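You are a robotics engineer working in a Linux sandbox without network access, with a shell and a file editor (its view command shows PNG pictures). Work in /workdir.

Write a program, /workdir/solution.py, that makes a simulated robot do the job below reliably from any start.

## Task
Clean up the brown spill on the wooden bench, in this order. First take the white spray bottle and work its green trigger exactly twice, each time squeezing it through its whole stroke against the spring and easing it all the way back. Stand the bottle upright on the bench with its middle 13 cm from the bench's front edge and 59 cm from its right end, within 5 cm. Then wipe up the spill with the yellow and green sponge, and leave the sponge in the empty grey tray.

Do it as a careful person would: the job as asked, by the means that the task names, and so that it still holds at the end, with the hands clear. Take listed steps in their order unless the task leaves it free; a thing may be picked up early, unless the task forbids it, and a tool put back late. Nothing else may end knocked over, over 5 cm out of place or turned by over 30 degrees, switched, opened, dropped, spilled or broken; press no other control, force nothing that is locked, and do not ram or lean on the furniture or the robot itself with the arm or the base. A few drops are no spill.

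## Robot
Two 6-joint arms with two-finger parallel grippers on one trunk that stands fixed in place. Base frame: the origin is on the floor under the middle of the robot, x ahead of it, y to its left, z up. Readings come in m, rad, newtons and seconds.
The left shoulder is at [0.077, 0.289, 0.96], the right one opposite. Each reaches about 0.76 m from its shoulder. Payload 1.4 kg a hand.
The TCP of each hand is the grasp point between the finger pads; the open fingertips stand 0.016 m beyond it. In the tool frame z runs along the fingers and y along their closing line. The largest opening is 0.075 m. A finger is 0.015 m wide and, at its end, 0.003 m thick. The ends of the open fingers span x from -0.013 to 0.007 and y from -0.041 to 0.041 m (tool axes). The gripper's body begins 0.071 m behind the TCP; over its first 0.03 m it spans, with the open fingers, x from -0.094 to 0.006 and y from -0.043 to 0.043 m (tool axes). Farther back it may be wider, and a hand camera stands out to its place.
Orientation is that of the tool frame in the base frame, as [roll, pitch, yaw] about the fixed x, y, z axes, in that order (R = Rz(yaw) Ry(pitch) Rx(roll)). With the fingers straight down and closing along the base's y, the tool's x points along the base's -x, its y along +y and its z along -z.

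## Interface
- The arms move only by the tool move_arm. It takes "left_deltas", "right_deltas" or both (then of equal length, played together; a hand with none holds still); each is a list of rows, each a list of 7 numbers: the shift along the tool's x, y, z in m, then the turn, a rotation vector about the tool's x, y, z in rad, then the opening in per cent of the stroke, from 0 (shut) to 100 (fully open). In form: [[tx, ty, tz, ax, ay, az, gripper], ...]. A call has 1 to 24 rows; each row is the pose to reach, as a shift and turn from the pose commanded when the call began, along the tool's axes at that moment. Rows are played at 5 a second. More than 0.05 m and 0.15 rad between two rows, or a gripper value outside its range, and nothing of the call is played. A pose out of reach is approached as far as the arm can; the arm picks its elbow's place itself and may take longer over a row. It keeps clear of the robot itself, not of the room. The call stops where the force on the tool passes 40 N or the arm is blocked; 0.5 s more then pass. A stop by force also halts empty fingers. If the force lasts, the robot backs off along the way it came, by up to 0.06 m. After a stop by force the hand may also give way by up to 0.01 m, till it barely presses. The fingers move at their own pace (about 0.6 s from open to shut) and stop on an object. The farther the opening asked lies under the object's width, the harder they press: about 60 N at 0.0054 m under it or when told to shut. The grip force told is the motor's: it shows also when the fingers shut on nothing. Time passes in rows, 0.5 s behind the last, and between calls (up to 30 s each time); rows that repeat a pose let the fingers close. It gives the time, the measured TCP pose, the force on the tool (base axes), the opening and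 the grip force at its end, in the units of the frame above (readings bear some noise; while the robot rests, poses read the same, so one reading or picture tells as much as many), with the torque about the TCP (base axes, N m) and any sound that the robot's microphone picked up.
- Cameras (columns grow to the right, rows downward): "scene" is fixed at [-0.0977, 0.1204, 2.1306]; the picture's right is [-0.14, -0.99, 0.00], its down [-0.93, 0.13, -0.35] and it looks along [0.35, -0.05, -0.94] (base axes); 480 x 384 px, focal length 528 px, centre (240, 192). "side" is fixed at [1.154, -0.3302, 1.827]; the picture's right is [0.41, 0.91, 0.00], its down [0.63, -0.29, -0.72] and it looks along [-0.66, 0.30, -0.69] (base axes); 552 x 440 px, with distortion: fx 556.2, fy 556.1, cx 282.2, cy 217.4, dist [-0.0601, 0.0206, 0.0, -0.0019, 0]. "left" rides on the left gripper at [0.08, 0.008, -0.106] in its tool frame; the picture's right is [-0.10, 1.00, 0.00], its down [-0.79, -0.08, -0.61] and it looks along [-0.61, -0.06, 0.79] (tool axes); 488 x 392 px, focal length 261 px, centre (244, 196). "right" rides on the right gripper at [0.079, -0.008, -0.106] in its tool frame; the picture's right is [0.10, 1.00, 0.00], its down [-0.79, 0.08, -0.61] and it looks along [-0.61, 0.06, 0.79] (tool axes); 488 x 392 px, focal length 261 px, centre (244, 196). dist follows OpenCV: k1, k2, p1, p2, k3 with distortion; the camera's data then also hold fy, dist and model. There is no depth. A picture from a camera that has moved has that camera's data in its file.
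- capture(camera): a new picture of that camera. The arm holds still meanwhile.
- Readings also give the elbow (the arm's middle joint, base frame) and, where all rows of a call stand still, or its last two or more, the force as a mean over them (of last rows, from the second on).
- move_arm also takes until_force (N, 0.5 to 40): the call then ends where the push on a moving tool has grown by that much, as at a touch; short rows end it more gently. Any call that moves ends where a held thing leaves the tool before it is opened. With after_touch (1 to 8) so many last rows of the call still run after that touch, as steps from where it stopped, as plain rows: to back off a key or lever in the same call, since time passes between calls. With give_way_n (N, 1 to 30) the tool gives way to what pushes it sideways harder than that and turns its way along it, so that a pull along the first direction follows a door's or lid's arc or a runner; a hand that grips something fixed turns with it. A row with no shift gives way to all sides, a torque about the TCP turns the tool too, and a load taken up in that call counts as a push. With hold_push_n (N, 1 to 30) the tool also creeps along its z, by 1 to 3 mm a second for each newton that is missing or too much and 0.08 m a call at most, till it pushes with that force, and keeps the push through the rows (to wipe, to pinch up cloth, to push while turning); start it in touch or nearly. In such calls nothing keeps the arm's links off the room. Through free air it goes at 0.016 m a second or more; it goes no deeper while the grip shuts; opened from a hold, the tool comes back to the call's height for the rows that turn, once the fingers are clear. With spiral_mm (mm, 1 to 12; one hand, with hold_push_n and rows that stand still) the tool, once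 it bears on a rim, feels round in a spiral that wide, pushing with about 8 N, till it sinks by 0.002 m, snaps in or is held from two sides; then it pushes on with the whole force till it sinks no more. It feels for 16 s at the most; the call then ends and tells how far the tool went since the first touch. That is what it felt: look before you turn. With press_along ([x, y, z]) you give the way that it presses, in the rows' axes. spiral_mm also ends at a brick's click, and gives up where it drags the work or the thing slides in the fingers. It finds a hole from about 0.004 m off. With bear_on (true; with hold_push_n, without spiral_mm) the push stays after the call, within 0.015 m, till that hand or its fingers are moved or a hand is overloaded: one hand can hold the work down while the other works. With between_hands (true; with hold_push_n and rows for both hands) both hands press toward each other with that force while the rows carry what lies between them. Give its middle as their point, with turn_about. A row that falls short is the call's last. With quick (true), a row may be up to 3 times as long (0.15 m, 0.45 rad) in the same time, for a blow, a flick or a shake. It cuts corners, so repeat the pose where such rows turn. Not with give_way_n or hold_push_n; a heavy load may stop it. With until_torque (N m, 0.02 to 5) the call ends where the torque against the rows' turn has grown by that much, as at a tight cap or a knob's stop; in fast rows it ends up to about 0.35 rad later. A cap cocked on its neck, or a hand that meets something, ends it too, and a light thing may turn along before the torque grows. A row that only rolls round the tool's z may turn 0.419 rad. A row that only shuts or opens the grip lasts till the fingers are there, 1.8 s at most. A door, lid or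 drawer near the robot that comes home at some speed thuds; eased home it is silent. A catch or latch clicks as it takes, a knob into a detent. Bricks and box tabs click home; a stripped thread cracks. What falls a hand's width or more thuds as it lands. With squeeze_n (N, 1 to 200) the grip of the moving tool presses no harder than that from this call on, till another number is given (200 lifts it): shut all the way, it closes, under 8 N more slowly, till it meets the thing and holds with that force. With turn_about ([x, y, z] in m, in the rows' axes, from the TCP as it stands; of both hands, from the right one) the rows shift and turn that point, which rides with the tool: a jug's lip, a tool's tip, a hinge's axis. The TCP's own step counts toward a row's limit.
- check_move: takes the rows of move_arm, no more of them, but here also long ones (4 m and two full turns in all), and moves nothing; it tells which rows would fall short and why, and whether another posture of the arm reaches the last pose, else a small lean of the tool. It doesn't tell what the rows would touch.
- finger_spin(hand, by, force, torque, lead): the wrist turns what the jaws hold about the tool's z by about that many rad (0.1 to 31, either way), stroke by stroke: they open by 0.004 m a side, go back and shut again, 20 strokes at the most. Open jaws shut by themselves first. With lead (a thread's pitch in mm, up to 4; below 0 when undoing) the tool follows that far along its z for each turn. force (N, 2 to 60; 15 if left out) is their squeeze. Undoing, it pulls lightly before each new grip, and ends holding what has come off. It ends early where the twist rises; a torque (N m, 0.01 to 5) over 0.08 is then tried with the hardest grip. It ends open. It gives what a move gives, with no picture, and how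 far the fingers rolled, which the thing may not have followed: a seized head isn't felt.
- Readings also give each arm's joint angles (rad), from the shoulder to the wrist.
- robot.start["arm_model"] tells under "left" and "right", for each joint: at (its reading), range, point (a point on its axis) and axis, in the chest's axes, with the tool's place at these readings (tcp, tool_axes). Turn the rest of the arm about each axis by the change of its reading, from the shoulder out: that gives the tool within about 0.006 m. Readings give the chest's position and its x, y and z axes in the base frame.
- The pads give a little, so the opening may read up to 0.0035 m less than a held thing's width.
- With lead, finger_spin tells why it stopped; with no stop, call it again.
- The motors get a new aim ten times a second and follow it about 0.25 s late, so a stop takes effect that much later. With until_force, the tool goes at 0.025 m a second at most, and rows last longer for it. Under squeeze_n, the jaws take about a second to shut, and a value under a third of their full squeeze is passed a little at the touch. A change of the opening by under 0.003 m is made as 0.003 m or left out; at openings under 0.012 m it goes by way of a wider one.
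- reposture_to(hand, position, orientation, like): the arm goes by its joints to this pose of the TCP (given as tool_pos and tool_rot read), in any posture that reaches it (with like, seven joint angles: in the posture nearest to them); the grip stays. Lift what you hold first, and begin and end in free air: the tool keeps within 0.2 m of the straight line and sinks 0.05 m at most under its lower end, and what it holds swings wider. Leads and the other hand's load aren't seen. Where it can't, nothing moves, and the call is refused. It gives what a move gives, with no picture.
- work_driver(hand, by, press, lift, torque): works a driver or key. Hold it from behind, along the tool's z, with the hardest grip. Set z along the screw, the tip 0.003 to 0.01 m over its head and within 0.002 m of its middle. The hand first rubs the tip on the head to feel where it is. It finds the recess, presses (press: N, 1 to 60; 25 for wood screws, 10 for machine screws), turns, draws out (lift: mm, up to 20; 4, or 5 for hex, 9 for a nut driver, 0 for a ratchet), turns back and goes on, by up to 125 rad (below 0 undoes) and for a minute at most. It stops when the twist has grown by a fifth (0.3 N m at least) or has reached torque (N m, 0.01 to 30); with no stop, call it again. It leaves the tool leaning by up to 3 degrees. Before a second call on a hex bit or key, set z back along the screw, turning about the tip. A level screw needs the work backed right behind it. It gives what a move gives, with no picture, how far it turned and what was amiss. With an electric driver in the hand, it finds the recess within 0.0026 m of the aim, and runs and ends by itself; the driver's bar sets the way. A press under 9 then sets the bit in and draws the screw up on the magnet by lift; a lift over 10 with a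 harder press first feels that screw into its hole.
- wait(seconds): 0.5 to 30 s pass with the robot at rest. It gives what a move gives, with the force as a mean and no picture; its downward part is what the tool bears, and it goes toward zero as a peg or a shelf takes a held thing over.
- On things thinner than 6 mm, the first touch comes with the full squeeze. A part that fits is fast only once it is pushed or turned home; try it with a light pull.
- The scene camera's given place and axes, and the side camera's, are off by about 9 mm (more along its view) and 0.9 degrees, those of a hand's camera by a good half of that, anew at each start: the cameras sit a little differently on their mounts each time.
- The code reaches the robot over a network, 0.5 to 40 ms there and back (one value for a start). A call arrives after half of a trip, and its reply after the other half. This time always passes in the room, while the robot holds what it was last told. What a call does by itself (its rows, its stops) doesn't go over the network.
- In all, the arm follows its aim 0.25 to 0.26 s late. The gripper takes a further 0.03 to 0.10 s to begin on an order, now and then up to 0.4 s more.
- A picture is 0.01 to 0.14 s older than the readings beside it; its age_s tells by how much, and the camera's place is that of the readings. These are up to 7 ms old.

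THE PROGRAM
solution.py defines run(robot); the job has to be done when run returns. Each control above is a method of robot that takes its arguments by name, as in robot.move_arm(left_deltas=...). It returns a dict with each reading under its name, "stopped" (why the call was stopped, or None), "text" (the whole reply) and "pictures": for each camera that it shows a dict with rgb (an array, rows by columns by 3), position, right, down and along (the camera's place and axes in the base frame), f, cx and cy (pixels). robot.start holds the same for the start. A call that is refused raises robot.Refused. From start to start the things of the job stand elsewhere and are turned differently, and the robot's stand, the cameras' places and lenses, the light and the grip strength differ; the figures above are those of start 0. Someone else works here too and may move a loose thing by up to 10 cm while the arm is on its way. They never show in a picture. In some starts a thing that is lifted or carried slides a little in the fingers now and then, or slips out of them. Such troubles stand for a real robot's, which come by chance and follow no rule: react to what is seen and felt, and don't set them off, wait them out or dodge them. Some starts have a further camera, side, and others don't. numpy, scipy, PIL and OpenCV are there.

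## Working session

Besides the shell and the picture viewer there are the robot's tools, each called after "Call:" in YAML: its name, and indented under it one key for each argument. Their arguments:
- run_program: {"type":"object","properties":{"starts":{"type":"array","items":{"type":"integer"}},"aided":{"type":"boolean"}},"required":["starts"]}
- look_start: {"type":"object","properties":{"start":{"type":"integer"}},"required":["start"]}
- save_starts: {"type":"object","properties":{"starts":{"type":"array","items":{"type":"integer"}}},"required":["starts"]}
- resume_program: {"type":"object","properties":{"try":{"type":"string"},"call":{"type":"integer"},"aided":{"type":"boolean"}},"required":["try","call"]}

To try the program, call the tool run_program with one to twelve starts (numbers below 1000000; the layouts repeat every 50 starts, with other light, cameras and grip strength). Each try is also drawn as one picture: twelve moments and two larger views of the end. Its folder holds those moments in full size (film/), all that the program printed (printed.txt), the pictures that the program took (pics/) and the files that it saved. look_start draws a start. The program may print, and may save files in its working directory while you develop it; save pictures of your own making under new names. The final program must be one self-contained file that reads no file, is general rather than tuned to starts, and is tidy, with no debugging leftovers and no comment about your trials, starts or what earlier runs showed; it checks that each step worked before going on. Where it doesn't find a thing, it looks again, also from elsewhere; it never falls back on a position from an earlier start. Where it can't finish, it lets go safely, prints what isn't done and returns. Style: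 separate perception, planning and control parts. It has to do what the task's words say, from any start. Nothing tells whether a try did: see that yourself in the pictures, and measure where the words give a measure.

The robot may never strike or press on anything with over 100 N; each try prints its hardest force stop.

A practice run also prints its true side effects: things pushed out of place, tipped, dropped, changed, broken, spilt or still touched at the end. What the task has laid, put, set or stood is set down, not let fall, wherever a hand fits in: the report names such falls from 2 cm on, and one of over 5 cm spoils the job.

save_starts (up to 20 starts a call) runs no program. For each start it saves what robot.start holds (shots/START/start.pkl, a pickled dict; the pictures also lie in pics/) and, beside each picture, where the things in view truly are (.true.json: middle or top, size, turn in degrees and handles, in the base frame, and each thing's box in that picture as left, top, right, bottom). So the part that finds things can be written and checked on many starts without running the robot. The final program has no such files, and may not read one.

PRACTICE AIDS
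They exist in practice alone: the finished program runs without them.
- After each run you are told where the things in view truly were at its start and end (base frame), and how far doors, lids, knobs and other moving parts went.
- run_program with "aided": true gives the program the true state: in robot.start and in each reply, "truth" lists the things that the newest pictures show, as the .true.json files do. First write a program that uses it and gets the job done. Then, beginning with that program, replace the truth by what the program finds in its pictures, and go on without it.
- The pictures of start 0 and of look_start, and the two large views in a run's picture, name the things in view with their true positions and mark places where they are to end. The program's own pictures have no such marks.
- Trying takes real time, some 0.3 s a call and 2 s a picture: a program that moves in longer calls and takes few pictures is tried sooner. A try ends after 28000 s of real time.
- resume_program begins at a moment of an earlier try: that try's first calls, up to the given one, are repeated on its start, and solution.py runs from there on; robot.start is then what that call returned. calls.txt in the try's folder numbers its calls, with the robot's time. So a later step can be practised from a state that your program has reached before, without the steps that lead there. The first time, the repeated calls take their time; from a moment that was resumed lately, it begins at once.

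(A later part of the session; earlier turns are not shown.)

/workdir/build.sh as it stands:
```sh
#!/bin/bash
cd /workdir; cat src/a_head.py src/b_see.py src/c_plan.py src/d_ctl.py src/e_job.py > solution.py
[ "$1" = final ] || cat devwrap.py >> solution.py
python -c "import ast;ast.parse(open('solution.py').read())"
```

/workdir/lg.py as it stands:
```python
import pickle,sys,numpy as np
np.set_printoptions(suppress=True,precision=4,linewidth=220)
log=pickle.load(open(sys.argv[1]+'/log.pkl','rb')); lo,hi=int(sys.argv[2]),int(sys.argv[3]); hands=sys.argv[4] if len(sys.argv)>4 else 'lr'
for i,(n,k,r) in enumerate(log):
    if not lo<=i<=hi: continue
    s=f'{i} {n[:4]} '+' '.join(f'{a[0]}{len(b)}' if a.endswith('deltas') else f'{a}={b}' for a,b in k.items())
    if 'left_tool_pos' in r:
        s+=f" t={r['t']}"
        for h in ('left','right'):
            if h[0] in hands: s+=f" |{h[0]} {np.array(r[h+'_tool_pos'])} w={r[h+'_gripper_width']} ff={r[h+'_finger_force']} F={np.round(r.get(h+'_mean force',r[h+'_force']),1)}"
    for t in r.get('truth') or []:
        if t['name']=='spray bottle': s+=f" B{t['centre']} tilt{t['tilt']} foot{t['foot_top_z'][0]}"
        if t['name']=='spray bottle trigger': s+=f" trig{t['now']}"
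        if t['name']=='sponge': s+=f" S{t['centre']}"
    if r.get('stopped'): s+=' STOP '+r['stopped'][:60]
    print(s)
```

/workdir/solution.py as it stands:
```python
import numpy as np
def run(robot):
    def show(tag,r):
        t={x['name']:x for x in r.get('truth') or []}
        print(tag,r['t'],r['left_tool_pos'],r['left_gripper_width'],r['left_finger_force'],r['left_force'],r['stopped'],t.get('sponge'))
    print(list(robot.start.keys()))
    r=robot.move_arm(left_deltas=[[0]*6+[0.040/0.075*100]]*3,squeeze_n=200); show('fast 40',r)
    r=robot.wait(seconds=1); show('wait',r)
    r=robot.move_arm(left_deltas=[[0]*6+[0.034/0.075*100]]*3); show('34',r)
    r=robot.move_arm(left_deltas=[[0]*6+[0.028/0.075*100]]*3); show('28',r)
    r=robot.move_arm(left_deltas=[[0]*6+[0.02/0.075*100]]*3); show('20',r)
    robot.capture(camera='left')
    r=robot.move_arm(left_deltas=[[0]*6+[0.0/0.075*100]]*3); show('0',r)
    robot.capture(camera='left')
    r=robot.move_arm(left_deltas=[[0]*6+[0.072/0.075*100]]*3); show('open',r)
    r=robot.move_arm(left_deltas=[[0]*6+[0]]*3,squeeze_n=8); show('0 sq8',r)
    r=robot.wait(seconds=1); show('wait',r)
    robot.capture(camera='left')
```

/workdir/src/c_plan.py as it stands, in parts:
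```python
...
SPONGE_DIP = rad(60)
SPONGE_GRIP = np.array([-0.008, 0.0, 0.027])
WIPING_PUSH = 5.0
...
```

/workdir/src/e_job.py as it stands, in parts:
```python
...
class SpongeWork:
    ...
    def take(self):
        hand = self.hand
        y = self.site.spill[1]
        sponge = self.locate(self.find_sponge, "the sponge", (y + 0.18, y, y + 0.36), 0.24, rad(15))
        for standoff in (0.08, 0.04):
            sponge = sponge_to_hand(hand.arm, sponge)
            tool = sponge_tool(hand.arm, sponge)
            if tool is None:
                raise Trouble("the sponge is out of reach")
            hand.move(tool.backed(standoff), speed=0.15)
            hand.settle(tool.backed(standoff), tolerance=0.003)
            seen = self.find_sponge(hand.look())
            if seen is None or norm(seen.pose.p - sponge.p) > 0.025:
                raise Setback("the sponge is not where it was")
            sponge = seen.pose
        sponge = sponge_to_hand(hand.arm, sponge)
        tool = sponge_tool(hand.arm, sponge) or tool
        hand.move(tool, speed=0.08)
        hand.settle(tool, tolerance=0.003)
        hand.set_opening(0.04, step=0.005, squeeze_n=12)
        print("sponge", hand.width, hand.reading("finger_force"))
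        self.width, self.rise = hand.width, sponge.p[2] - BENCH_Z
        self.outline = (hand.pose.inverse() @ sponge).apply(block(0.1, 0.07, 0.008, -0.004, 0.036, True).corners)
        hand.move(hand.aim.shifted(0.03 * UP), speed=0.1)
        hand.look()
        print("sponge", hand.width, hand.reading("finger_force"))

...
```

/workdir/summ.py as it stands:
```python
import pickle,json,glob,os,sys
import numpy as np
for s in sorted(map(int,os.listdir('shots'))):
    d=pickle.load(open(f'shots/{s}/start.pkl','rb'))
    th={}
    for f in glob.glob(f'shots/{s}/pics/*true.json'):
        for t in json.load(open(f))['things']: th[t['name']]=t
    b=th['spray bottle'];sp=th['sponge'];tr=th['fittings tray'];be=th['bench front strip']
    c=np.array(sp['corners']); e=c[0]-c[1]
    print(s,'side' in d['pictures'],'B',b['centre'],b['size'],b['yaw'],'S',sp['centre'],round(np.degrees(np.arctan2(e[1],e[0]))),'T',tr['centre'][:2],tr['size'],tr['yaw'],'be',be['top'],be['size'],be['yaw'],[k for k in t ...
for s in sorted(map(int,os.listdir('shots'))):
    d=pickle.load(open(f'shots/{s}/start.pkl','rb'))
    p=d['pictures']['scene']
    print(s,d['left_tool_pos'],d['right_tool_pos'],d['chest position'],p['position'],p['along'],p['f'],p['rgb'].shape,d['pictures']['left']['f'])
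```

View /workdir/v/m1.png

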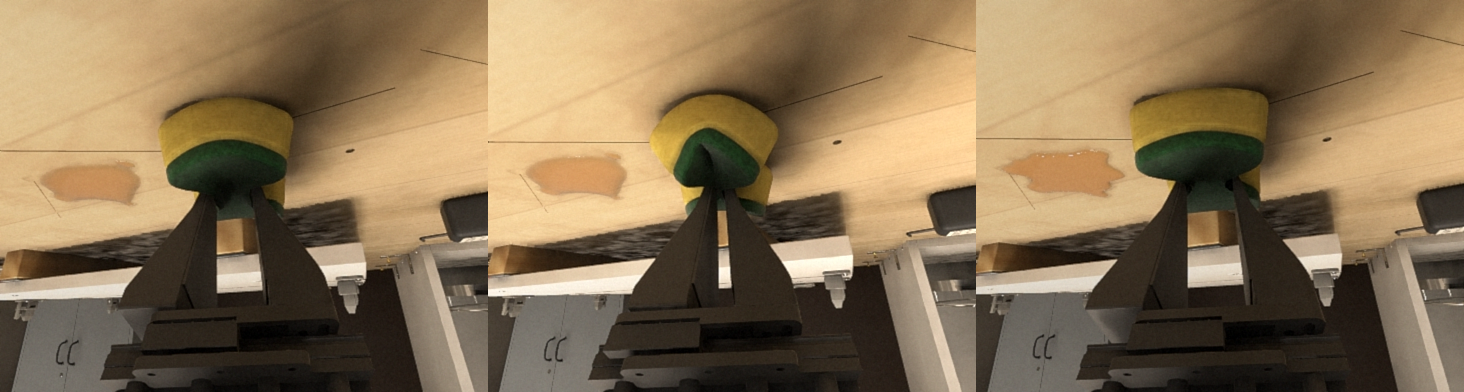

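```bash
cd /workdir && sed -i 's/hand.set_opening(0.04, step=0.005, squeeze_n=12)/hand.set_opening(0.0, squeeze_n=8)/' src/e_job.py && sed -i 's/SPONGE_GRIP = np.array(\[-0.008, 0.0, 0.027\])/SPONGE_GRIP = np.array([-0.008, 0.0, 0.025])/' src/c_plan.py && ./build.sh; head -1 runs/012_start1/printed.txt
```

```text
['stopped', 'text', 't', 'left_tool_pos', 'left_tool_rot', 'left_force', 'left_wrist_torque', 'left_gripper_width', 'left_finger_force', 'left_joint angles', 'left_elbow', 'right_tool_pos', 'right_tool_rot', 'right_force', 'right_wrist_torque', 'right_gripper_width', 'right_finger_force', 'right_joint angles', 'right_elbow', "left joints allow a turn about the tool's z of", 'chest position', 'chest axes', 'truth', 'pictures', 'arm_model']
```

Call:
run_program:
  starts: [1,4]
  aided: true

```text
start 1: the program ran to its end; ended at 59 s after 34 calls; force stops 0; side effects: sponge was laid on the spill, not wiped over it; picture: runs/013_start1/film.png
truly, at the start (base frame, m): spray bottle trigger middle [0.59, -0.19, 0.945], turned to -0.0 degrees (shut 0.0, open 20.0); spray bottle middle [0.563, -0.214, 0.855], turned -139.0 degrees; bench front strip top [0.5, 0.0, 0.72], turned -90.0 degrees; sponge middle [0.521, 0.062, 0.736]; fittings tray middle [0.528, 0.36, 0.742], turned 64.0 degrees
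truly, at the end (base frame, m): spray bottle trigger middle [0.586, -0.191, 0.945], turned to -0.0 degrees (shut 0.0, open 20.0); spray bottle middle [0.558, -0.213, 0.855], turned -142.0 degrees; bench front strip top [0.5, 0.0, 0.72], turned -90.0 degrees; sponge middle [0.521, 0.062, 0.736]; fittings tray middle [0.528, 0.36, 0.742], turned 64.0 degrees; left door panel middle [0.796, -0.275, 0.78], turned 1.0 degrees; padded batten middle [0.8, -0.005, 0.743], turned -91.0 degrees
truly, parts that move: spray bottle trigger turns from 0 (shut) to 20 (open) degrees: -0 at the start, -0 to -0 on the way, -0 at the end
goal [ 0.5  -0.31  0.72] spill [ 0.5248 -0.055   0.72  ]
   #STOP 34 stopped in row 3 (right hand): the held thing left the tool; the commanded pose is now the measured one
   # 34 stopped in row 3 (right hand): the held thing left the tool; the commanded pose is now the measured one
Traceback (most recent call last):
  File "solution.py", line 1411, in run
    try: _run(_REC)
         ~~~~^^^^^^
  File "solution.py", line 1365, in run
    bottle.take_for_spraying()
    ~~~~~~~~~~~~~~~~~~~~~~~~^^
  File "solution.py", line 1225, in take_for_spraying
    self.take(grip, bottle)
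    ~~~~~~~~~^^^^^^^^^^^^^^
  File "solution.py", line 1188, in take
    hand.move(lifted, speed=0.08)
    ~~~~~~~~~^^^^^^^^^^^^^^^^^^^^
  File "solution.py", line 1009, in move
    self.follow(path, loads, openings, **options)
    ~~~~~~~~~~~^^^^^^^^^^^^^^^^^^^^^^^^^^^^^^^^^^
  File "solution.py", line 1034, in follow
    self.play(steps[first:first + self.ROWS_PER_CALL], **options)
    ~~~~~~~~~^^^^^^^^^^^^^^^^^^^^^^^^^^^^^^^^^^^^^^^^^^^^^^^^^^^^
  File "solution.py", line 1047, in play
    raise Setback(f"the {self.name} hand was stopped: {reply['stopped']}")
<run_path>.Setback: the right hand was stopped: stopped in row 3 (right hand): the held thing left the tool; the commanded pose is now the measured one

start 4: the program ran to its end; ended at 205 s after 117 calls; force stops 0; side effects: none; picture: runs/013_start4/film.png
truly, at the start (base frame, m): spray bottle trigger middle [0.586, -0.101, 0.945], turned to -0.0 degrees (shut 0.0, open 20.0); spray bottle middle [0.554, -0.12, 0.855], turned -150.0 degrees; bench front strip top [0.5, 0.1, 0.72], turned -90.0 degrees; sponge middle [0.412, 0.192, 0.736]; fittings tray middle [0.538, 0.422, 0.742], turned -73.0 degrees
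truly, at the end (base frame, m): spray bottle trigger middle [0.518, -0.218, 0.945], turned to -0.0 degrees (shut 0.0, open 20.0); spray bottle middle [0.482, -0.212, 0.855], turned 171.0 degrees; bench front strip top [0.5, 0.1, 0.72], turned -90.0 degrees; sponge middle [0.561, 0.429, 0.74]; fittings tray middle [0.54, 0.422, 0.742], turned -73.0 degrees
truly, parts that move: spray bottle trigger turns from 0 (shut) to 20 (open) degrees: -0 at the start, -0 to 20 on the way, -0 at the end; screwdriver reverse button slides from 0 (shut) to 3 (open) mm: -0 at the start, -0 to -0 on the way, -0 at the end; screwdriver forward button slides from 0 (shut) to 3 (open) mm: -0 at the start, -0 to -0 on the way, -0 at the end; screwdriver bit holder turns from 0 (shut) to 360 (open) degrees: 0 at the start, 0 to 0 on the way, 0 at the end
goal [ 0.4877 -0.2067  0.72  ] spill [0.5243 0.0452 0.72  ]
   # 52 heard: click
stroke 0.0526 25.8 click
   # 55 heard: click
stroke 0.0524 26.3 click
goal error [ 0.0036 -0.0055  0.1355]
sponge 0.0464 4.9
sponge 0.04 4.8
left [] 0.5692307692307692
```

View /workdir/runs/013_start4/film.png

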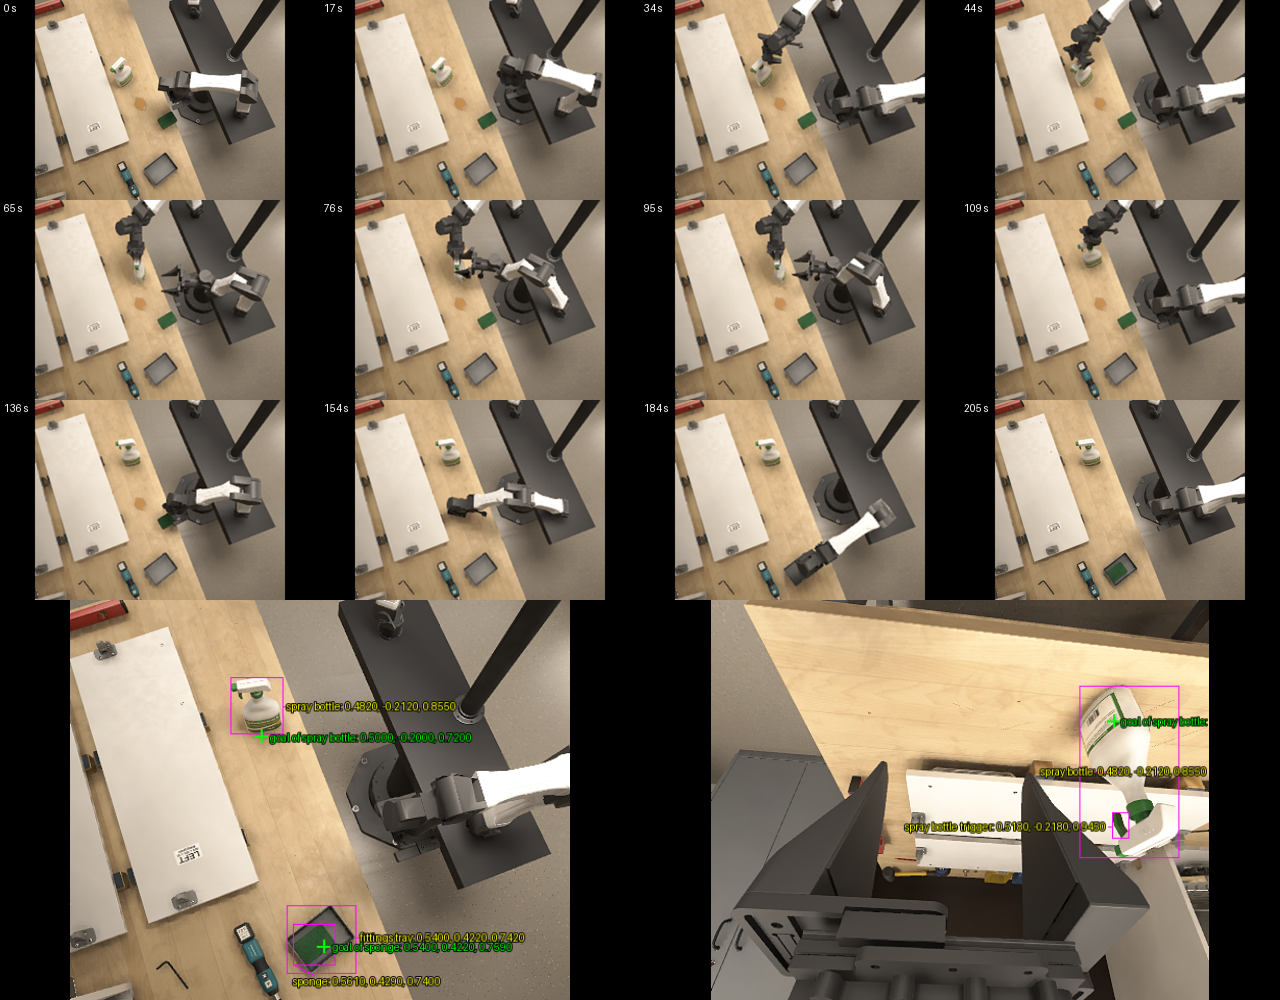

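```bash
cd /workdir && python lg.py runs/013_start1 24 34 r; python lg.py runs/011_start1 24 36 r; python lg.py runs/013_start4 78 120 l | cut -c1-200 | sed 's/trig.*foot0.72//'; python nv.py runs/013_start4 v/m1.png 4 0.8 70
```

```text
24 move r4 t=46.2 |r [ 0.5459 -0.2301  0.9968] w=0.0749 ff=0.2 F=[ 0.  -0.5  1.6] trig-0.0 B[0.563, -0.214, 0.855] tilt0 foot0.72 S[0.521, 0.062, 0.736]
25 move r2 t=47.1 |r [ 0.5479 -0.2283  0.9921] w=0.0749 ff=0.0 F=[-1.7  0.4  1.4] trig-0.0 B[0.563, -0.214, 0.855] tilt0 foot0.72 S[0.521, 0.062, 0.736]
26 capt camera=right trig-0.0 B[0.563, -0.214, 0.855] tilt0 foot0.72 S[0.521, 0.062, 0.736]
27 move r4 t=48.6 |r [ 0.5647 -0.2117  0.9737] w=0.0749 ff=0.0 F=[-4.5 -1.4 -0.3] trig-0.0 B[0.563, -0.214, 0.855] tilt0 foot0.72 S[0.521, 0.062, 0.736]
28 move r2 t=49.5 |r [ 0.5671 -0.2093  0.9695] w=0.0749 ff=0.1 F=[-4.5 -1.1 -0.3] trig-0.0 B[0.563, -0.214, 0.855] tilt0 foot0.72 S[0.521, 0.062, 0.736]
29 move r2 t=50.4 |r [ 0.5696 -0.2093  0.9712] w=0.0749 ff=0.2 F=[-4.8 -0.5 -1.9] trig-0.0 B[0.563, -0.214, 0.855] tilt0 foot0.72 S[0.521, 0.062, 0.736]
30 move r2 t=51.4 |r [ 0.5695 -0.2094  0.9714] w=0.0749 ff=0.0 F=[ 1.6 -0.5  1.6] trig-0.0 B[0.563, -0.214, 0.855] tilt0 foot0.72 S[0.521, 0.062, 0.736]
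31 move r3 t=52.7 |r [ 0.5685 -0.2101  0.9704] w=0.036 ff=0.1 F=[-1.7 -0.4  0. ] trig-0.0 B[0.563, -0.214, 0.855] tilt0 foot0.72 S[0.521, 0.062, 0.736]
32 move r11 t=55.4 |r [ 0.5687 -0.2098  0.9704] w=0.024 ff=55.1 F=[-1.2  0.  -0. ] trig-0.0 B[0.563, -0.215, 0.855] tilt0 foot0.72 S[0.521, 0.062, 0.736]
33 move r5 t=57.0 |r [ 0.5697 -0.2095  0.9726] w=0.024 ff=54.7 F=[-3.8  0.1 -7.9] trig-0.0 B[0.563, -0.214, 0.855] tilt0 foot0.72 S[0.521, 0.062, 0.736]
34 move r3 t=58.6 |r [ 0.5891 -0.2058  1.0345] w=0.0 ff=42.1 F=[ 0.   0.1 -0.2] trig-0.0 B[0.558, -0.214, 0.855] tilt0 foot0.72 S[0.521, 0.062, 0.736] STOP stopped in row 3 (right hand): the held thing left the tool;
24 move r4 t=46.5 |r [ 0.5465 -0.2306  0.9981] w=0.0749 ff=0.0 F=[ 1.2 -1.9  2.2] trig-0.0 B[0.563, -0.214, 0.855] tilt0 foot0.72 S[0.521, 0.062, 0.736]
25 move r2 t=47.4 |r [ 0.5483 -0.2286  0.9929] w=0.0749 ff=0.1 F=[-1.9  0.1  0.1] trig-0.0 B[0.563, -0.214, 0.855] tilt0 foot0.72 S[0.521, 0.062, 0.736]
26 capt camera=right trig-0.0 B[0.563, -0.214, 0.855] tilt0 foot0.72 S[0.521, 0.062, 0.736]
27 move r4 t=48.9 |r [ 0.563  -0.2117  0.9733] w=0.0749 ff=0.1 F=[-6.2 -0.9 -0.9] trig-0.0 B[0.563, -0.214, 0.855] tilt0 foot0.72 S[0.521, 0.062, 0.736]
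28 move r2 t=49.8 |r [ 0.5693 -0.2097  0.9736] w=0.0749 ff=0.0 F=[-6.6 -0.4 -1.1] trig-0.0 B[0.563, -0.214, 0.855] tilt0 foot0.72 S[0.521, 0.062, 0.736]
29 move r2 t=50.8 |r [ 0.5696 -0.2103  0.9727] w=0.0749 ff=0.1 F=[-5.7  0.  -1.7] trig-0.0 B[0.563, -0.214, 0.855] tilt0 foot0.72 S[0.521, 0.062, 0.736]
30 move r2 t=51.7 |r [ 0.5658 -0.2096  0.969 ] w=0.0749 ff=0.1 F=[ 2.5 -0.9  0.1] trig-0.0 B[0.563, -0.214, 0.855] tilt0 foot0.72 S[0.521, 0.062, 0.736]
31 move r3 t=53.0 |r [ 0.5659 -0.2104  0.9685] w=0.036 ff=0.1 F=[-2.1 -0.3 -0.2] trig-0.0 B[0.563, -0.214, 0.855] tilt0 foot0.72 S[0.521, 0.062, 0.736]
32 move r11 t=55.8 |r [ 0.5666 -0.2109  0.9686] w=0.024 ff=55.2 F=[-2.4 -0.2  0.2] trig-0.0 B[0.563, -0.214, 0.855] tilt0 foot0.72 S[0.521, 0.062, 0.736]
33 move r5 t=57.3 |r [ 0.5673 -0.2105  0.9709] w=0.024 ff=55.1 F=[-1.2 -0.3 -7.5] trig-0.0 B[0.563, -0.214, 0.855] tilt0 foot0.72 S[0.521, 0.062, 0.736]
34 move r4 t=58.7 |r [ 0.5671 -0.2106  0.9883] w=0.024 ff=55.3 F=[ -4.3  -0.2 -10.7] trig-0.0 B[0.561, -0.215, 0.872] tilt1 foot0.736 S[0.521, 0.062, 0.736]
35 move r16 t=62.4 |r [ 0.4662 -0.1998  0.9851] w=0.0238 ff=54.4 F=[10.5 -0.1 -5.9] trig-0.0 B[0.461, -0.202, 0.864] tilt1 foot0.728 S[0.521, 0.062, 0.736]
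36 move r2 t=63.4 |r [ 0.4609 -0.1991  0.9894] w=0.0238 ff=54.9 F=[ 4.4 -1.  -6.9] trig-0.0 B[0.456, -0.201, 0.865] tilt1 foot0.729 S[0.521, 0.062, 0.736]
78 move l2 t=138.4 |l [0.3784 0.1839 0.7867] w=0.0721 ff=0.0 F=[-4.7  1.1  1.3]  S[0.412, 0.192, 0.736]
79 capt camera=left  S[0.412, 0.192, 0.736]
80 move l5 t=140.0 |l [0.3959 0.19   0.751 ] w=0.0721 ff=0.0 F=[-3.6  0.1  1.1]  S[0.412, 0.192, 0.736]
81 move l3 squeeze_n=8 t=142.9 |l [0.3993 0.1881 0.7519] w=0.0464 ff=4.9 F=[-2.5  0.4  2.4]  S[0.415, 0.193, 0.736]
82 move l4 t=144.4 |l [0.3946 0.1892 0.7737] w=0.04 ff=4.8 F=[ 4.1 -0.8 -3.4]  S[0.41, 0.195, 0.754]
83 capt camera=left  S[0.41, 0.195, 0.754]
84 move l15 t=148.0 |l [0.5358 0.1034 0.7835] w=0.04 ff=5.3 F=[-7.7  2.   0.8]  S[0.55, 0.098, 0.763]
85 move l6 t=149.7 |l [0.5283 0.1054 0.7505] w=0.0402 ff=6.7 F=[-3.9  2.1  6.6]  S[0.543, 0.101, 0.736]
86 move l8 t=151.8 |l [0.4924 0.0271 0.7504] w=0.0402 ff=6.5 F=[1.7 3.4 4.7]  S[0.513, 0.032, 0.736]
87 move l8 t=154.0 |l [0.5308 0.0846 0.7502] w=0.0402 ff=6.4 F=[-6.6 -1.   5.8]  S[0.543, 0.073, 0.736]
88 move l8 t=156.1 |l [0.5061 0.0223 0.751 ] w=0.0402 ff=6.3 F=[-2.8  6.6  6.4]  S[0.526, 0.027, 0.736]
89 move l8 t=158.2 |l [0.5388 0.0762 0.7502] w=0.0402 ff=6.1 F=[-5.3 -0.6  4.8]  S[0.551, 0.065, 0.736]
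90 move l8 t=160.4 |l [0.5071 0.0239 0.7499] w=0.0402 ff=6.9 F=[1.3 4.1 3.9]  S[0.528, 0.028, 0.736]
91 move l8 t=162.5 |l [0.5334 0.0807 0.7498] w=0.0402 ff=6.4 F=[-5.8 -1.5  5.1]  S[0.546, 0.069, 0.736]
92 move l5 t=164.0 |l [0.5257 0.0648 0.7493] w=0.0404 ff=6.0 F=[2.9 2.8 4.2]  S[0.544, 0.066, 0.736]
93 capt camera=left  S[0.544, 0.066, 0.736]
94 move l5 t=165.6 |l [0.5131 0.0561 0.7682] w=0.04 ff=5.6 F=[ 0.7 -0.2 -3.7]  S[0.528, 0.054, 0.746]
95 move l7 t=167.5 |l [0.4768 0.0739 0.8928] w=0.04 ff=5.1 F=[ 1.8 -0.5 -2.1]  S[0.49, 0.07, 0.869]
96 capt camera=left  S[0.49, 0.07, 0.869]
97 move l21 t=172.3 |l [0.3423 0.3684 0.9531] w=0.04 ff=4.8 F=[ 2.4 -0.3  0.4]  S[0.357, 0.371, 0.933]
98 capt camera=left  S[0.357, 0.371, 0.933]
99 move l8 t=174.5 |l [0.3357 0.4334 0.9547] w=0.04 ff=5.8 F=[ 0.9 -2.1 -0.8]  S[0.351, 0.428, 0.935]
100 capt camera=left  S[0.351, 0.428, 0.935]
101 move l15 t=178.1 |l [0.3683 0.309  0.9561] w=0.04 ff=4.8 F=[-3.8  1.  -1.3]  S[0.379, 0.319, 0.936]
102 capt camera=left  S[0.379, 0.319, 0.936]
103 move l12 t=181.1 |l [0.3372 0.2659 0.9556] w=0.04 ff=4.9 F=[ 2.7 -0.4 -0.4]  S[0.352, 0.265, 0.936]
104 capt camera=left  S[0.352, 0.265, 0.936]
105 move l13 t=184.3 |l [0.4824 0.4049 0.9296] w=0.04 ff=5.3 F=[-4.1 -1.8 -0.6]  S[0.495, 0.406, 0.909]
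106 capt camera=left  S[0.495, 0.406, 0.909]
107 move l7 t=186.3 |l [0.4806 0.4375 0.9297] w=0.04 ff=5.3 F=[-4.6 -1.9 -2.7]  S[0.494, 0.433, 0.909]
108 capt camera=left  S[0.494, 0.433, 0.909]
109 move l15 t=189.9 |l [0.5391 0.4227 0.8052] w=0.04 ff=5.8 F=[-3.8 -0.5  1.8]  S[0.553, 0.428, 0.786]
110 capt camera=left  S[0.553, 0.428, 0.786]
111 move l9 t=192.4 |l [0.547  0.4256 0.757 ] w=0.04 ff=6.1 F=[-1.9 -0.4  4. ]  S[0.562, 0.43, 0.741]
112 move l2 t=193.3 |l [0.5474 0.425  0.7546] w=0.0402 ff=6.1 F=[-5.2 -1.5  4.4]  S[0.562, 0.43, 0.74]
113 move l19 t=197.6 |l [0.5408 0.4241 0.7445] w=0.0684 ff=0.0 F=[-3.4 -0.6  4.1]  S[0.561, 0.429, 0.74]
114 move l7 t=199.5 |l [0.5388 0.4228 0.7946] w=0.0684 ff=0.0 F=[ 1.7  0.3 -1.7]  S[0.561, 0.429, 0.74]
115 move l6 t=201.3 |l [0.4805 0.4077 0.8789] w=0.0744 ff=0.1 F=[ 3.1 -0.1 -0.2]  S[0.561, 0.429, 0.74]
116 capt camera=left  S[0.561, 0.429, 0.74]
117 move l15 t=204.9 |l [0.2803 0.2718 1.0551] w=0.0744 ff=0.0 F=[ 0.   1.2 -3.2]  S[0.561, 0.429, 0.74]
72 find_sponge [0.411 0.196 0.743] h=11 lean=0.4 o=0.97 e=71.8 err [-1.  4.  7.]
74 find_sponge [0.41  0.192 0.742] h=11 lean=0.7 o=0.97 e=66.4 err [-2.  0.  6.]
76 find_sponge [0.406 0.189 0.744] h=11 lean=2.5 o=0.97 e=57.4 err [-6. -3.  8.]
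79 find_sponge [0.407 0.19  0.742] h=11 lean=2.3 o=0.97 e=53.9 err [-5. -2.  6.]
96 find_stain [] 0.57
98 find_tray None
100 find_tray None
102 find_tray None
104 find_tray [0.55  0.425 0.742] h=17 lean=1.3 o=0.96 e=171.6 err [12.  3. -0.]
106 find_tray None
108 find_tray [0.549 0.425 0.737] h=16 lean=1.3 o=0.98 e=120.8 err [11.  3. -5.]
110 find_tray None
116 find_tray None
116 find_sponge [0.555 0.432 0.75 ] h=16 lean=3.7 o=0.97 e=59.6 err [-6.  3. 10.]
```

View /workdir/v/m1.png

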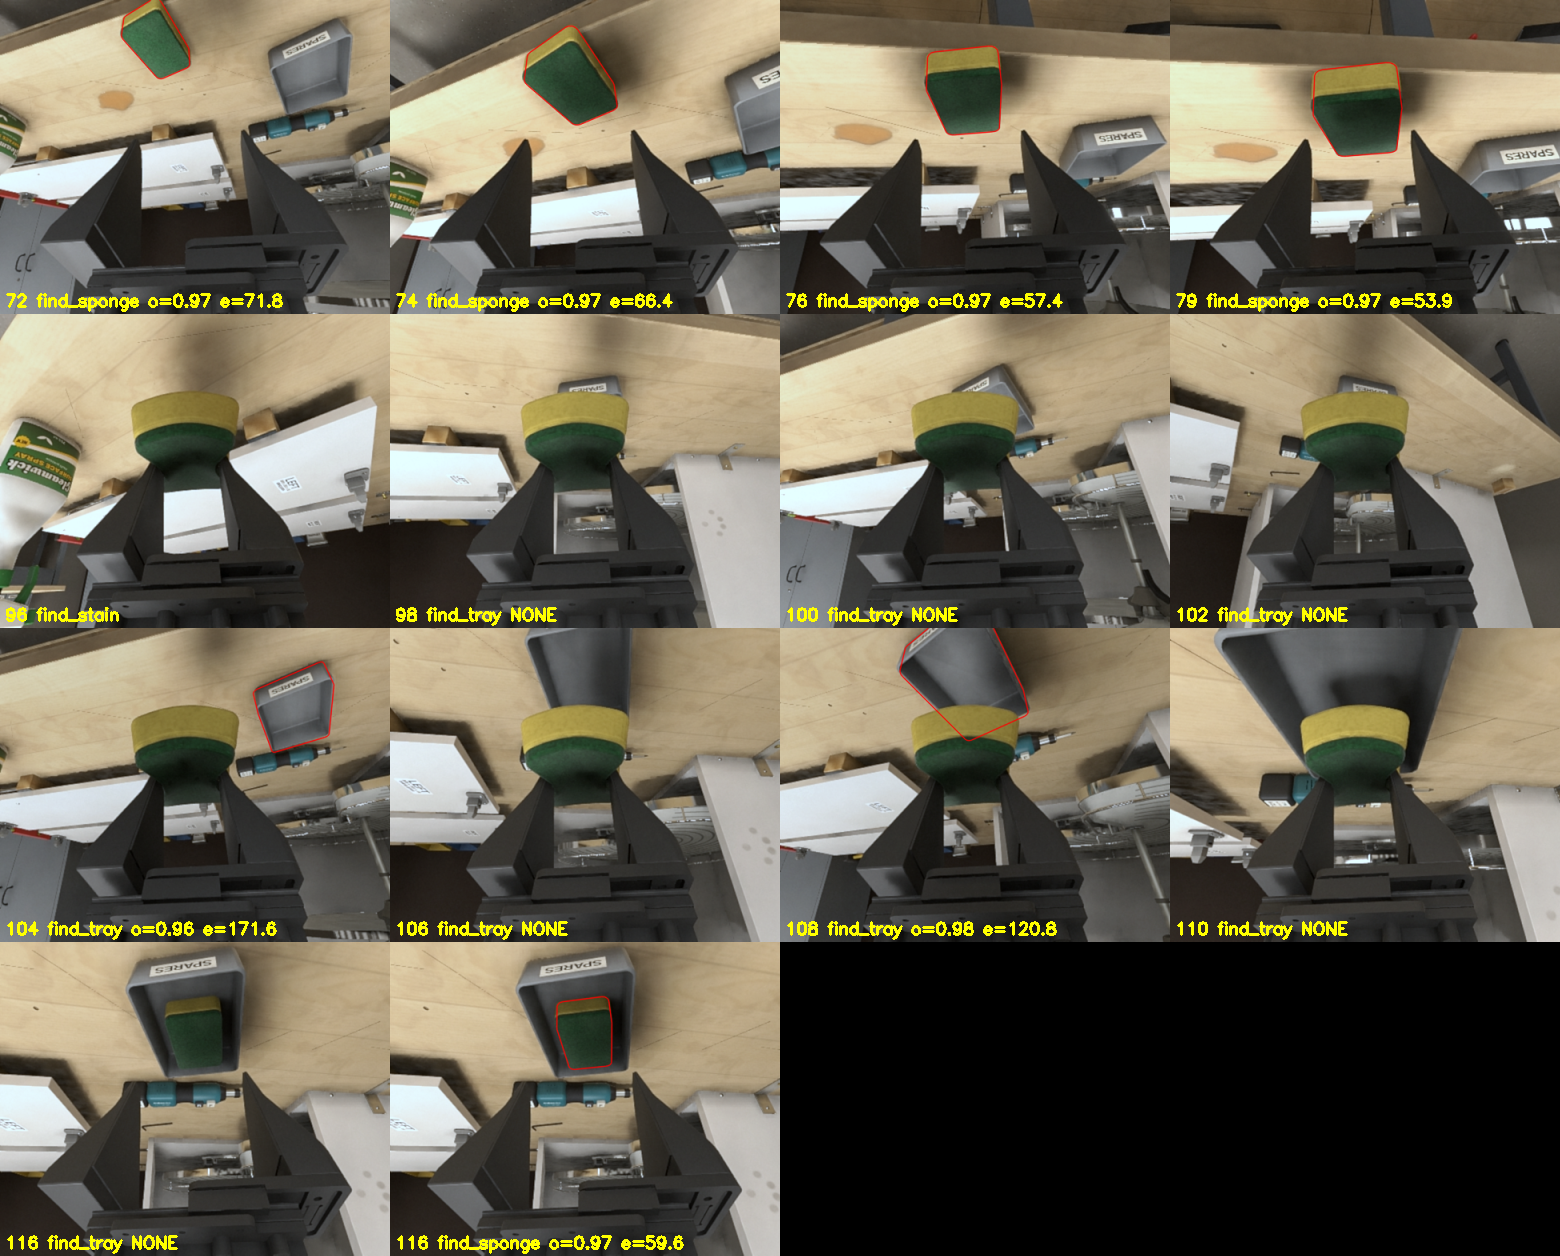

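```bash
cd /workdir && python summ.py 2>/dev/null | head -52; cat lib.py
```

```text
0 True B [0.403, -0.133, 0.855] [0.111, 0.058, 0.27] 75.0 S [0.386, 0.132, 0.736] -5 T [0.397, 0.394] [0.11, 0.15, 0.045] -121.0 be [0.45, 0.05, 0.72] [1.2, 0.23] -90.0 []
1 True B [0.563, -0.214, 0.855] [0.111, 0.058, 0.27] -139.0 S [0.521, 0.062, 0.736] -18 T [0.528, 0.36] [0.11, 0.15, 0.045] 64.0 be [0.5, 0.0, 0.72] [1.2, 0.23] -90.0 []
2 True B [0.431, -0.124, 0.855] [0.111, 0.058, 0.27] 106.0 S [0.409, 0.168, 0.736] -82 T [0.505, 0.352] [0.11, 0.15, 0.045] -43.0 be [0.5, 0.1, 0.72] [1.2, 0.23] -90.0 []
3 True B [0.419, -0.178, 0.855] [0.111, 0.058, 0.27] 118.0 S [0.449, 0.125, 0.736] -87 T [0.457, 0.337] [0.11, 0.15, 0.045] -60.0 be [0.5, 0.0, 0.72] [1.2, 0.23] -90.0 []
4 True B [0.554, -0.12, 0.855] [0.111, 0.058, 0.27] -150.0 S [0.412, 0.192, 0.736] -79 T [0.538, 0.422] [0.11, 0.15, 0.045] -73.0 be [0.5, 0.1, 0.72] [1.2, 0.23] -90.0 []
5 True B [0.616, -0.12, 0.855] [0.111, 0.058, 0.27] 5.0 S [0.517, 0.186, 0.736] -81 T [0.498, 0.448] [0.11, 0.15, 0.045] 153.0 be [0.55, 0.1, 0.72] [1.2, 0.23] -90.0 []
6 True B [0.507, -0.115, 0.855] [0.111, 0.058, 0.27] 93.0 S [0.563, 0.111, 0.736] -87 T [0.615, 0.383] [0.11, 0.15, 0.045] -31.0 be [0.55, 0.05, 0.72] [1.2, 0.23] -90.0 []
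7 True B [0.468, -0.132, 0.855] [0.111, 0.058, 0.27] 52.0 S [0.386, 0.15, 0.736] -29 T [0.379, 0.283] [0.11, 0.15, 0.045] -92.0 be [0.45, 0.05, 0.72] [1.2, 0.23] -90.0 []
8 True B [0.493, -0.165, 0.855] [0.111, 0.058, 0.27] -106.0 S [0.515, 0.137, 0.736] -73 T [0.43, 0.35] [0.11, 0.15, 0.045] 33.0 be [0.45, 0.05, 0.72] [1.2, 0.23] -90.0 []
9 True B [0.483, -0.122, 0.855] [0.111, 0.058, 0.27] -34.0 S [0.498, 0.17, 0.736] -11 T [0.562, 0.363] [0.11, 0.15, 0.045] 160.0 be [0.55, 0.05, 0.72] [1.2, 0.23] -90.0 []
10 True B [0.432, -0.139, 0.855] [0.111, 0.058, 0.27] 116.0 S [0.493, 0.149, 0.736] -29 T [0.507, 0.343] [0.11, 0.15, 0.045] -58.0 be [0.5, 0.05, 0.72] [1.2, 0.23] -90.0 []
11 True B [0.528, -0.206, 0.855] [0.111, 0.058, 0.27] 177.0 S [0.451, 0.126, 0.736] -72 T [0.579, 0.27] [0.11, 0.15, 0.045] 10.0 be [0.5, 0.0, 0.72] [1.2, 0.23] -90.0 []
12 True B [0.446, -0.163, 0.855] [0.111, 0.058, 0.27] 9.0 S [0.477, 0.162, 0.736] -87 T [0.43, 0.346] [0.11, 0.15, 0.045] 24.0 be [0.5, 0.05, 0.72] [1.2, 0.23] -90.0 []
13 True B [0.506, -0.07, 0.855] [0.111, 0.058, 0.27] -134.0 S [0.553, 0.183, 0.736] -4 T [0.494, 0.307] [0.11, 0.15, 0.045] -100.0 be [0.5, 0.1, 0.72] [1.2, 0.23] -90.0 []
14 True B [0.455, -0.153, 0.855] [0.111, 0.058, 0.27] 20.0 S [0.449, 0.143, 0.736] -64 T [0.478, 0.36] [0.11, 0.15, 0.045] -34.0 be [0.5, 0.05, 0.72] [1.2, 0.23] -90.0 []
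15 True B [0.458, -0.166, 0.855] [0.111, 0.058, 0.27] -6.0 S [0.506, 0.076, 0.736] -82 T [0.464, 0.335] [0.11, 0.15, 0.045] -88.0 be [0.45, 0.0, 0.72] [1.2, 0.23] -90.0 ['screwdriver battery']
16 True B [0.484, -0.126, 0.855] [0.111, 0.058, 0.27] -167.0 S [0.401, 0.116, 0.736] -43 T [0.47, 0.378] [0.11, 0.15, 0.045] 144.0 be [0.45, 0.05, 0.72] [1.2, 0.23] -90.0 []
17 True B [0.435, -0.153, 0.855] [0.111, 0.058, 0.27] 167.0 S [0.522, 0.162, 0.736] -8 T [0.486, 0.298] [0.11, 0.15, 0.045] 174.0 be [0.5, 0.05, 0.72] [1.2, 0.23] -90.0 []
18 True B [0.464, -0.097, 0.855] [0.111, 0.058, 0.27] -178.0 S [0.466, 0.101, 0.736] -10 T [0.552, 0.406] [0.11, 0.15, 0.045] 124.0 be [0.55, 0.05, 0.72] [1.2, 0.23] -90.0 []
19 True B [0.476, -0.151, 0.855] [0.111, 0.058, 0.27] 109.0 S [0.397, 0.123, 0.736] -33 T [0.409, 0.302] [0.11, 0.15, 0.045] -117.0 be [0.45, 0.05, 0.72] [1.2, 0.23] -90.0 []
20 True B [0.426, -0.096, 0.855] [0.111, 0.058, 0.27] -30.0 S [0.482, 0.171, 0.736] -69 T [0.482, 0.412] [0.11, 0.15, 0.045] 101.0 be [0.45, 0.1, 0.72] [1.2, 0.23] -90.0 []
21 True B [0.5, -0.183, 0.855] [0.111, 0.058, 0.27] -160.0 S [0.565, 0.078, 0.736] -63 T [0.514, 0.271] [0.11, 0.15, 0.045] -18.0 be [0.5, 0.0, 0.72] [1.2, 0.23] -90.0 []
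22 True B [0.533, -0.165, 0.855] [0.111, 0.058, 0.27] 92.0 S [0.474, 0.161, 0.736] -66 T [0.487, 0.384] [0.11, 0.15, 0.045] -59.0 be [0.5, 0.05, 0.72] [1.2, 0.23] -90.0 []
23 True B [0.406, -0.149, 0.855] [0.111, 0.058, 0.27] 96.0 S [0.451, 0.133, 0.736] -25 T [0.42, 0.297] [0.11, 0.15, 0.045] -2.0 be [0.45, 0.05, 0.72] [1.2, 0.23] -90.0 []
24 True B [0.521, -0.091, 0.855] [0.111, 0.058, 0.27] 4.0 S [0.595, 0.202, 0.736] -56 T [0.54, 0.403] [0.11, 0.15, 0.045] 139.0 be [0.55, 0.1, 0.72] [1.2, 0.23] -90.0 []
25 True B [0.58, -0.191, 0.855] [0.111, 0.058, 0.27] -75.0 S [0.551, 0.094, 0.736] -21 T [0.574, 0.363] [0.11, 0.15, 0.045] -88.0 be [0.55, 0.0, 0.72] [1.2, 0.23] -90.0 []
26 True B [0.431, -0.142, 0.855] [0.111, 0.058, 0.27] 120.0 S [0.505, 0.147, 0.736] -30 T [0.44, 0.387] [0.11, 0.15, 0.045] 35.0 be [0.5, 0.05, 0.72] [1.2, 0.23] -90.0 []
27 True B [0.494, -0.114, 0.855] [0.111, 0.058, 0.27] 147.0 S [0.543, 0.146, 0.736] -77 T [0.468, 0.328] [0.11, 0.15, 0.045] -165.0 be [0.5, 0.05, 0.72] [1.2, 0.23] -90.0 []
28 True B [0.451, -0.077, 0.855] [0.111, 0.058, 0.27] -47.0 S [0.43, 0.193, 0.736] -69 T [0.553, 0.449] [0.11, 0.15, 0.045] -130.0 be [0.5, 0.1, 0.72] [1.2, 0.23] -90.0 []
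29 True B [0.617, -0.057, 0.855] [0.111, 0.058, 0.27] -12.0 S [0.482, 0.192, 0.736] -24 T [0.521, 0.382] [0.11, 0.15, 0.045] 142.0 be [0.55, 0.1, 0.72] [1.2, 0.23] -90.0 []
30 True B [0.513, -0.131, 0.855] [0.111, 0.058, 0.27] 96.0 S [0.415, 0.147, 0.736] -41 T [0.443, 0.378] [0.11, 0.15, 0.045] 54.0 be [0.5, 0.05, 0.72] [1.2, 0.23] -90.0 []
31 True B [0.487, -0.096, 0.855] [0.111, 0.058, 0.27] 44.0 S [0.419, 0.3, 0.736] -15 T [0.573, 0.37] [0.11, 0.15, 0.045] 145.0 be [0.5, 0.1, 0.72] [1.2, 0.23] -90.0 []
32 True B [0.492, -0.184, 0.855] [0.111, 0.058, 0.27] 3.0 S [0.512, 0.09, 0.736] -46 T [0.419, 0.304] [0.11, 0.15, 0.045] 158.0 be [0.45, 0.0, 0.72] [1.2, 0.23] -90.0 ['screwdriver battery']
33 True B [0.517, -0.202, 0.855] [0.111, 0.058, 0.27] 20.0 S [0.489, 0.067, 0.736] -15 T [0.44, 0.261] [0.11, 0.15, 0.045] 71.0 be [0.45, 0.0, 0.72] [1.2, 0.23] -90.0 ['screwdriver battery']
34 True B [0.558, -0.171, 0.855] [0.111, 0.058, 0.27] -38.0 S [0.459, 0.137, 0.736] -38 T [0.454, 0.331] [0.11, 0.15, 0.045] -73.0 be [0.5, 0.05, 0.72] [1.2, 0.23] -90.0 []
35 True B [0.463, -0.143, 0.855] [0.111, 0.058, 0.27] -31.0 S [0.427, 0.169, 0.736] -6 T [0.57, 0.413] [0.11, 0.15, 0.045] 15.0 be [0.5, 0.05, 0.72] [1.2, 0.23] -90.0 []
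36 True B [0.508, -0.201, 0.855] [0.111, 0.058, 0.27] -171.0 S [0.458, 0.097, 0.736] -61 T [0.512, 0.261] [0.11, 0.15, 0.045] 167.0 be [0.5, 0.0, 0.72] [1.2, 0.23] -90.0 []
37 True B [0.467, -0.102, 0.855] [0.111, 0.058, 0.27] 47.0 S [0.499, 0.195, 0.736] -13 T [0.545, 0.397] [0.11, 0.15, 0.045] 35.0 be [0.5, 0.1, 0.72] [1.2, 0.23] -90.0 ['screwdriver battery']
38 True B [0.532, -0.2, 0.855] [0.111, 0.058, 0.27] 111.0 S [0.449, 0.151, 0.736] -13 T [0.42, 0.286] [0.11, 0.15, 0.045] -90.0 be [0.45, 0.05, 0.72] [1.2, 0.23] -90.0 []
39 True B [0.458, -0.151, 0.855] [0.111, 0.058, 0.27] -52.0 S [0.483, 0.123, 0.736] -70 T [0.553, 0.294] [0.11, 0.15, 0.045] 7.0 be [0.5, 0.05, 0.72] [1.2, 0.23] -90.0 []
40 True B [0.508, -0.155, 0.855] [0.111, 0.058, 0.27] 69.0 S [0.417, 0.137, 0.736] -83 T [0.493, 0.325] [0.11, 0.15, 0.045] 173.0 be [0.5, 0.05, 0.72] [1.2, 0.23] -90.0 []
41 True B [0.412, -0.086, 0.855] [0.111, 0.058, 0.27] 151.0 S [0.398, 0.223, 0.736] -55 T [0.46, 0.384] [0.11, 0.15, 0.045] -166.0 be [0.45, 0.1, 0.72] [1.2, 0.23] -90.0 ['screwdriver battery']
42 True B [0.536, -0.164, 0.855] [0.111, 0.058, 0.27] 25.0 S [0.587, 0.143, 0.736] -86 T [0.505, 0.429] [0.11, 0.15, 0.045] -180.0 be [0.5, 0.05, 0.72] [1.2, 0.23] -90.0 []
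43 True B [0.568, -0.098, 0.855] [0.111, 0.058, 0.27] -123.0 S [0.452, 0.184, 0.736] -79 T [0.516, 0.435] [0.11, 0.15, 0.045] -76.0 be [0.5, 0.1, 0.72] [1.2, 0.23] -90.0 []
44 True B [0.413, -0.194, 0.855] [0.111, 0.058, 0.27] -122.0 S [0.482, 0.097, 0.736] -17 T [0.498, 0.317] [0.11, 0.15, 0.045] -25.0 be [0.5, 0.0, 0.72] [1.2, 0.23] -90.0 []
45 True B [0.48, -0.122, 0.855] [0.111, 0.058, 0.27] 49.0 S [0.495, 0.112, 0.736] -4 T [0.523, 0.278] [0.11, 0.15, 0.045] -113.0 be [0.55, 0.05, 0.72] [1.2, 0.23] -90.0 []
46 True B [0.4, -0.111, 0.855] [0.111, 0.058, 0.27] -21.0 S [0.44, 0.131, 0.736] -50 T [0.447, 0.396] [0.11, 0.15, 0.045] 151.0 be [0.45, 0.05, 0.72] [1.2, 0.23] -90.0 []
47 True B [0.447, -0.134, 0.855] [0.111, 0.058, 0.27] 53.0 S [0.375, 0.159, 0.736] -78 T [0.483, 0.308] [0.11, 0.15, 0.045] -106.0 be [0.45, 0.05, 0.72] [1.2, 0.23] -90.0 []
48 True B [0.563, -0.131, 0.855] [0.111, 0.058, 0.27] 157.0 S [0.557, 0.187, 0.736] -82 T [0.512, 0.34] [0.11, 0.15, 0.045] 72.0 be [0.5, 0.1, 0.72] [1.2, 0.23] -90.0 []
49 True B [0.51, -0.108, 0.855] [0.111, 0.058, 0.27] -110.0 S [0.489, 0.221, 0.736] -84 T [0.526, 0.459] [0.11, 0.15, 0.045] -141.0 be [0.5, 0.1, 0.72] [1.2, 0.23] -90.0 []
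50 True B [0.403, -0.133, 0.855] [0.111, 0.058, 0.27] 75.0 S [0.386, 0.132, 0.736] -5 T [0.397, 0.394] [0.11, 0.15, 0.045] -121.0 be [0.45, 0.05, 0.72] [1.2, 0.23] -90.0 []
51 True B [0.563, -0.214, 0.855] [0.111, 0.058, 0.27] -139.0 S [0.521, 0.062, 0.736] -18 T [0.528, 0.36] [0.11, 0.15, 0.045] 64.0 be [0.5, 0.0, 0.72] [1.2, 0.23] -90.0 []
import pickle,glob,time,sys,os
src=''.join(open('/workdir/src/'+f).read() for f in ['a_head.py','b_see.py','c_plan.py','d_ctl.py'])
exec(compile(src,'all_src','exec'))
np.set_printoptions(suppress=True,precision=4,linewidth=200)
def tool_of(rd,h):
    return Pose(np.array(rd[h+'_tool_pos']),Rotation.from_euler('xyz',rd[h+'_tool_rot']).as_matrix())
TW=[]
def views(run):
    """yield (index, hand, view, truth-dict, tool)"""
    log=pickle.load(open(run+'/log.pkl','rb')); st=log[0][2]; rd=st
    cams={h:HandCamera(st['pictures'][h],tool_of(st,h)) for h in ('left','right')}
    for h in cams: cams[h].calibrate(st['pictures'][h],tool_of(st,h))
    truth={}
    for n,k,r in log:
        for t in r.get('truth') or []: truth.setdefault(t['name'],t)
    out=[]
    for i,(n,k,r) in enumerate(log):
        if 'left_tool_pos' in r: rd=r
        for t in r.get('truth') or []: truth[t['name']]=t
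        if n=='capture' and k['camera'] in cams:
            h=k['camera']; pic=r['pictures'][h]
            if rd[h+'_gripper_width']>0.074 and rd[h+'_tool_pos'][2]>0.97: cams[h].calibrate(pic,tool_of(rd,h))
            tool=tool_of(rd,h)@cams[h].twist; TW.append((h,np.round(np.degrees(turn_vector(cams[h].twist.R)),1)))
            out.append((i,h,cams[h].view(pic,tool,rd[h+'_gripper_width']),dict(truth),tool))
    return out
def true_bottle(t):
    b=t['spray bottle']; hd=rad(b['yaw']+180)
    return Pose.upright(np.array(b['centre'])-0.005*along(hd)-[0,0,0.135],hd)
def true_sponge(t):
    c=np.array(t['sponge']['corners']); d=c[1]-c[0]
    if norm(d[:2])<0.075: d=c[2]-c[1]
    return Pose.upright(on_bench(t['sponge']['centre']),heading_of(d))
def true_tray(t):
    b=t['fittings tray']; return Pose.upright(on_bench(b['centre']),rad(b['yaw']+90))
def overlay(view,shape,pose,img=None,col=(0,0,255)):
    if img is None: img=np.clip(view.rgb[...,::-1],0,255).astype(np.uint8).copy()
    for part in shape.parts.far_to_near(pose.inverse().apply(view.pose.p)):
        px=view.project(pose.apply(part.corners))
        hull=cv2.convexHull(np.round(np.clip(px,-5000,5000)*16).astype(np.int32))
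        cv2.polylines(img,[hull],True,col if part.coloured else (255,0,0),1,cv2.LINE_AA,4)
    return img
```

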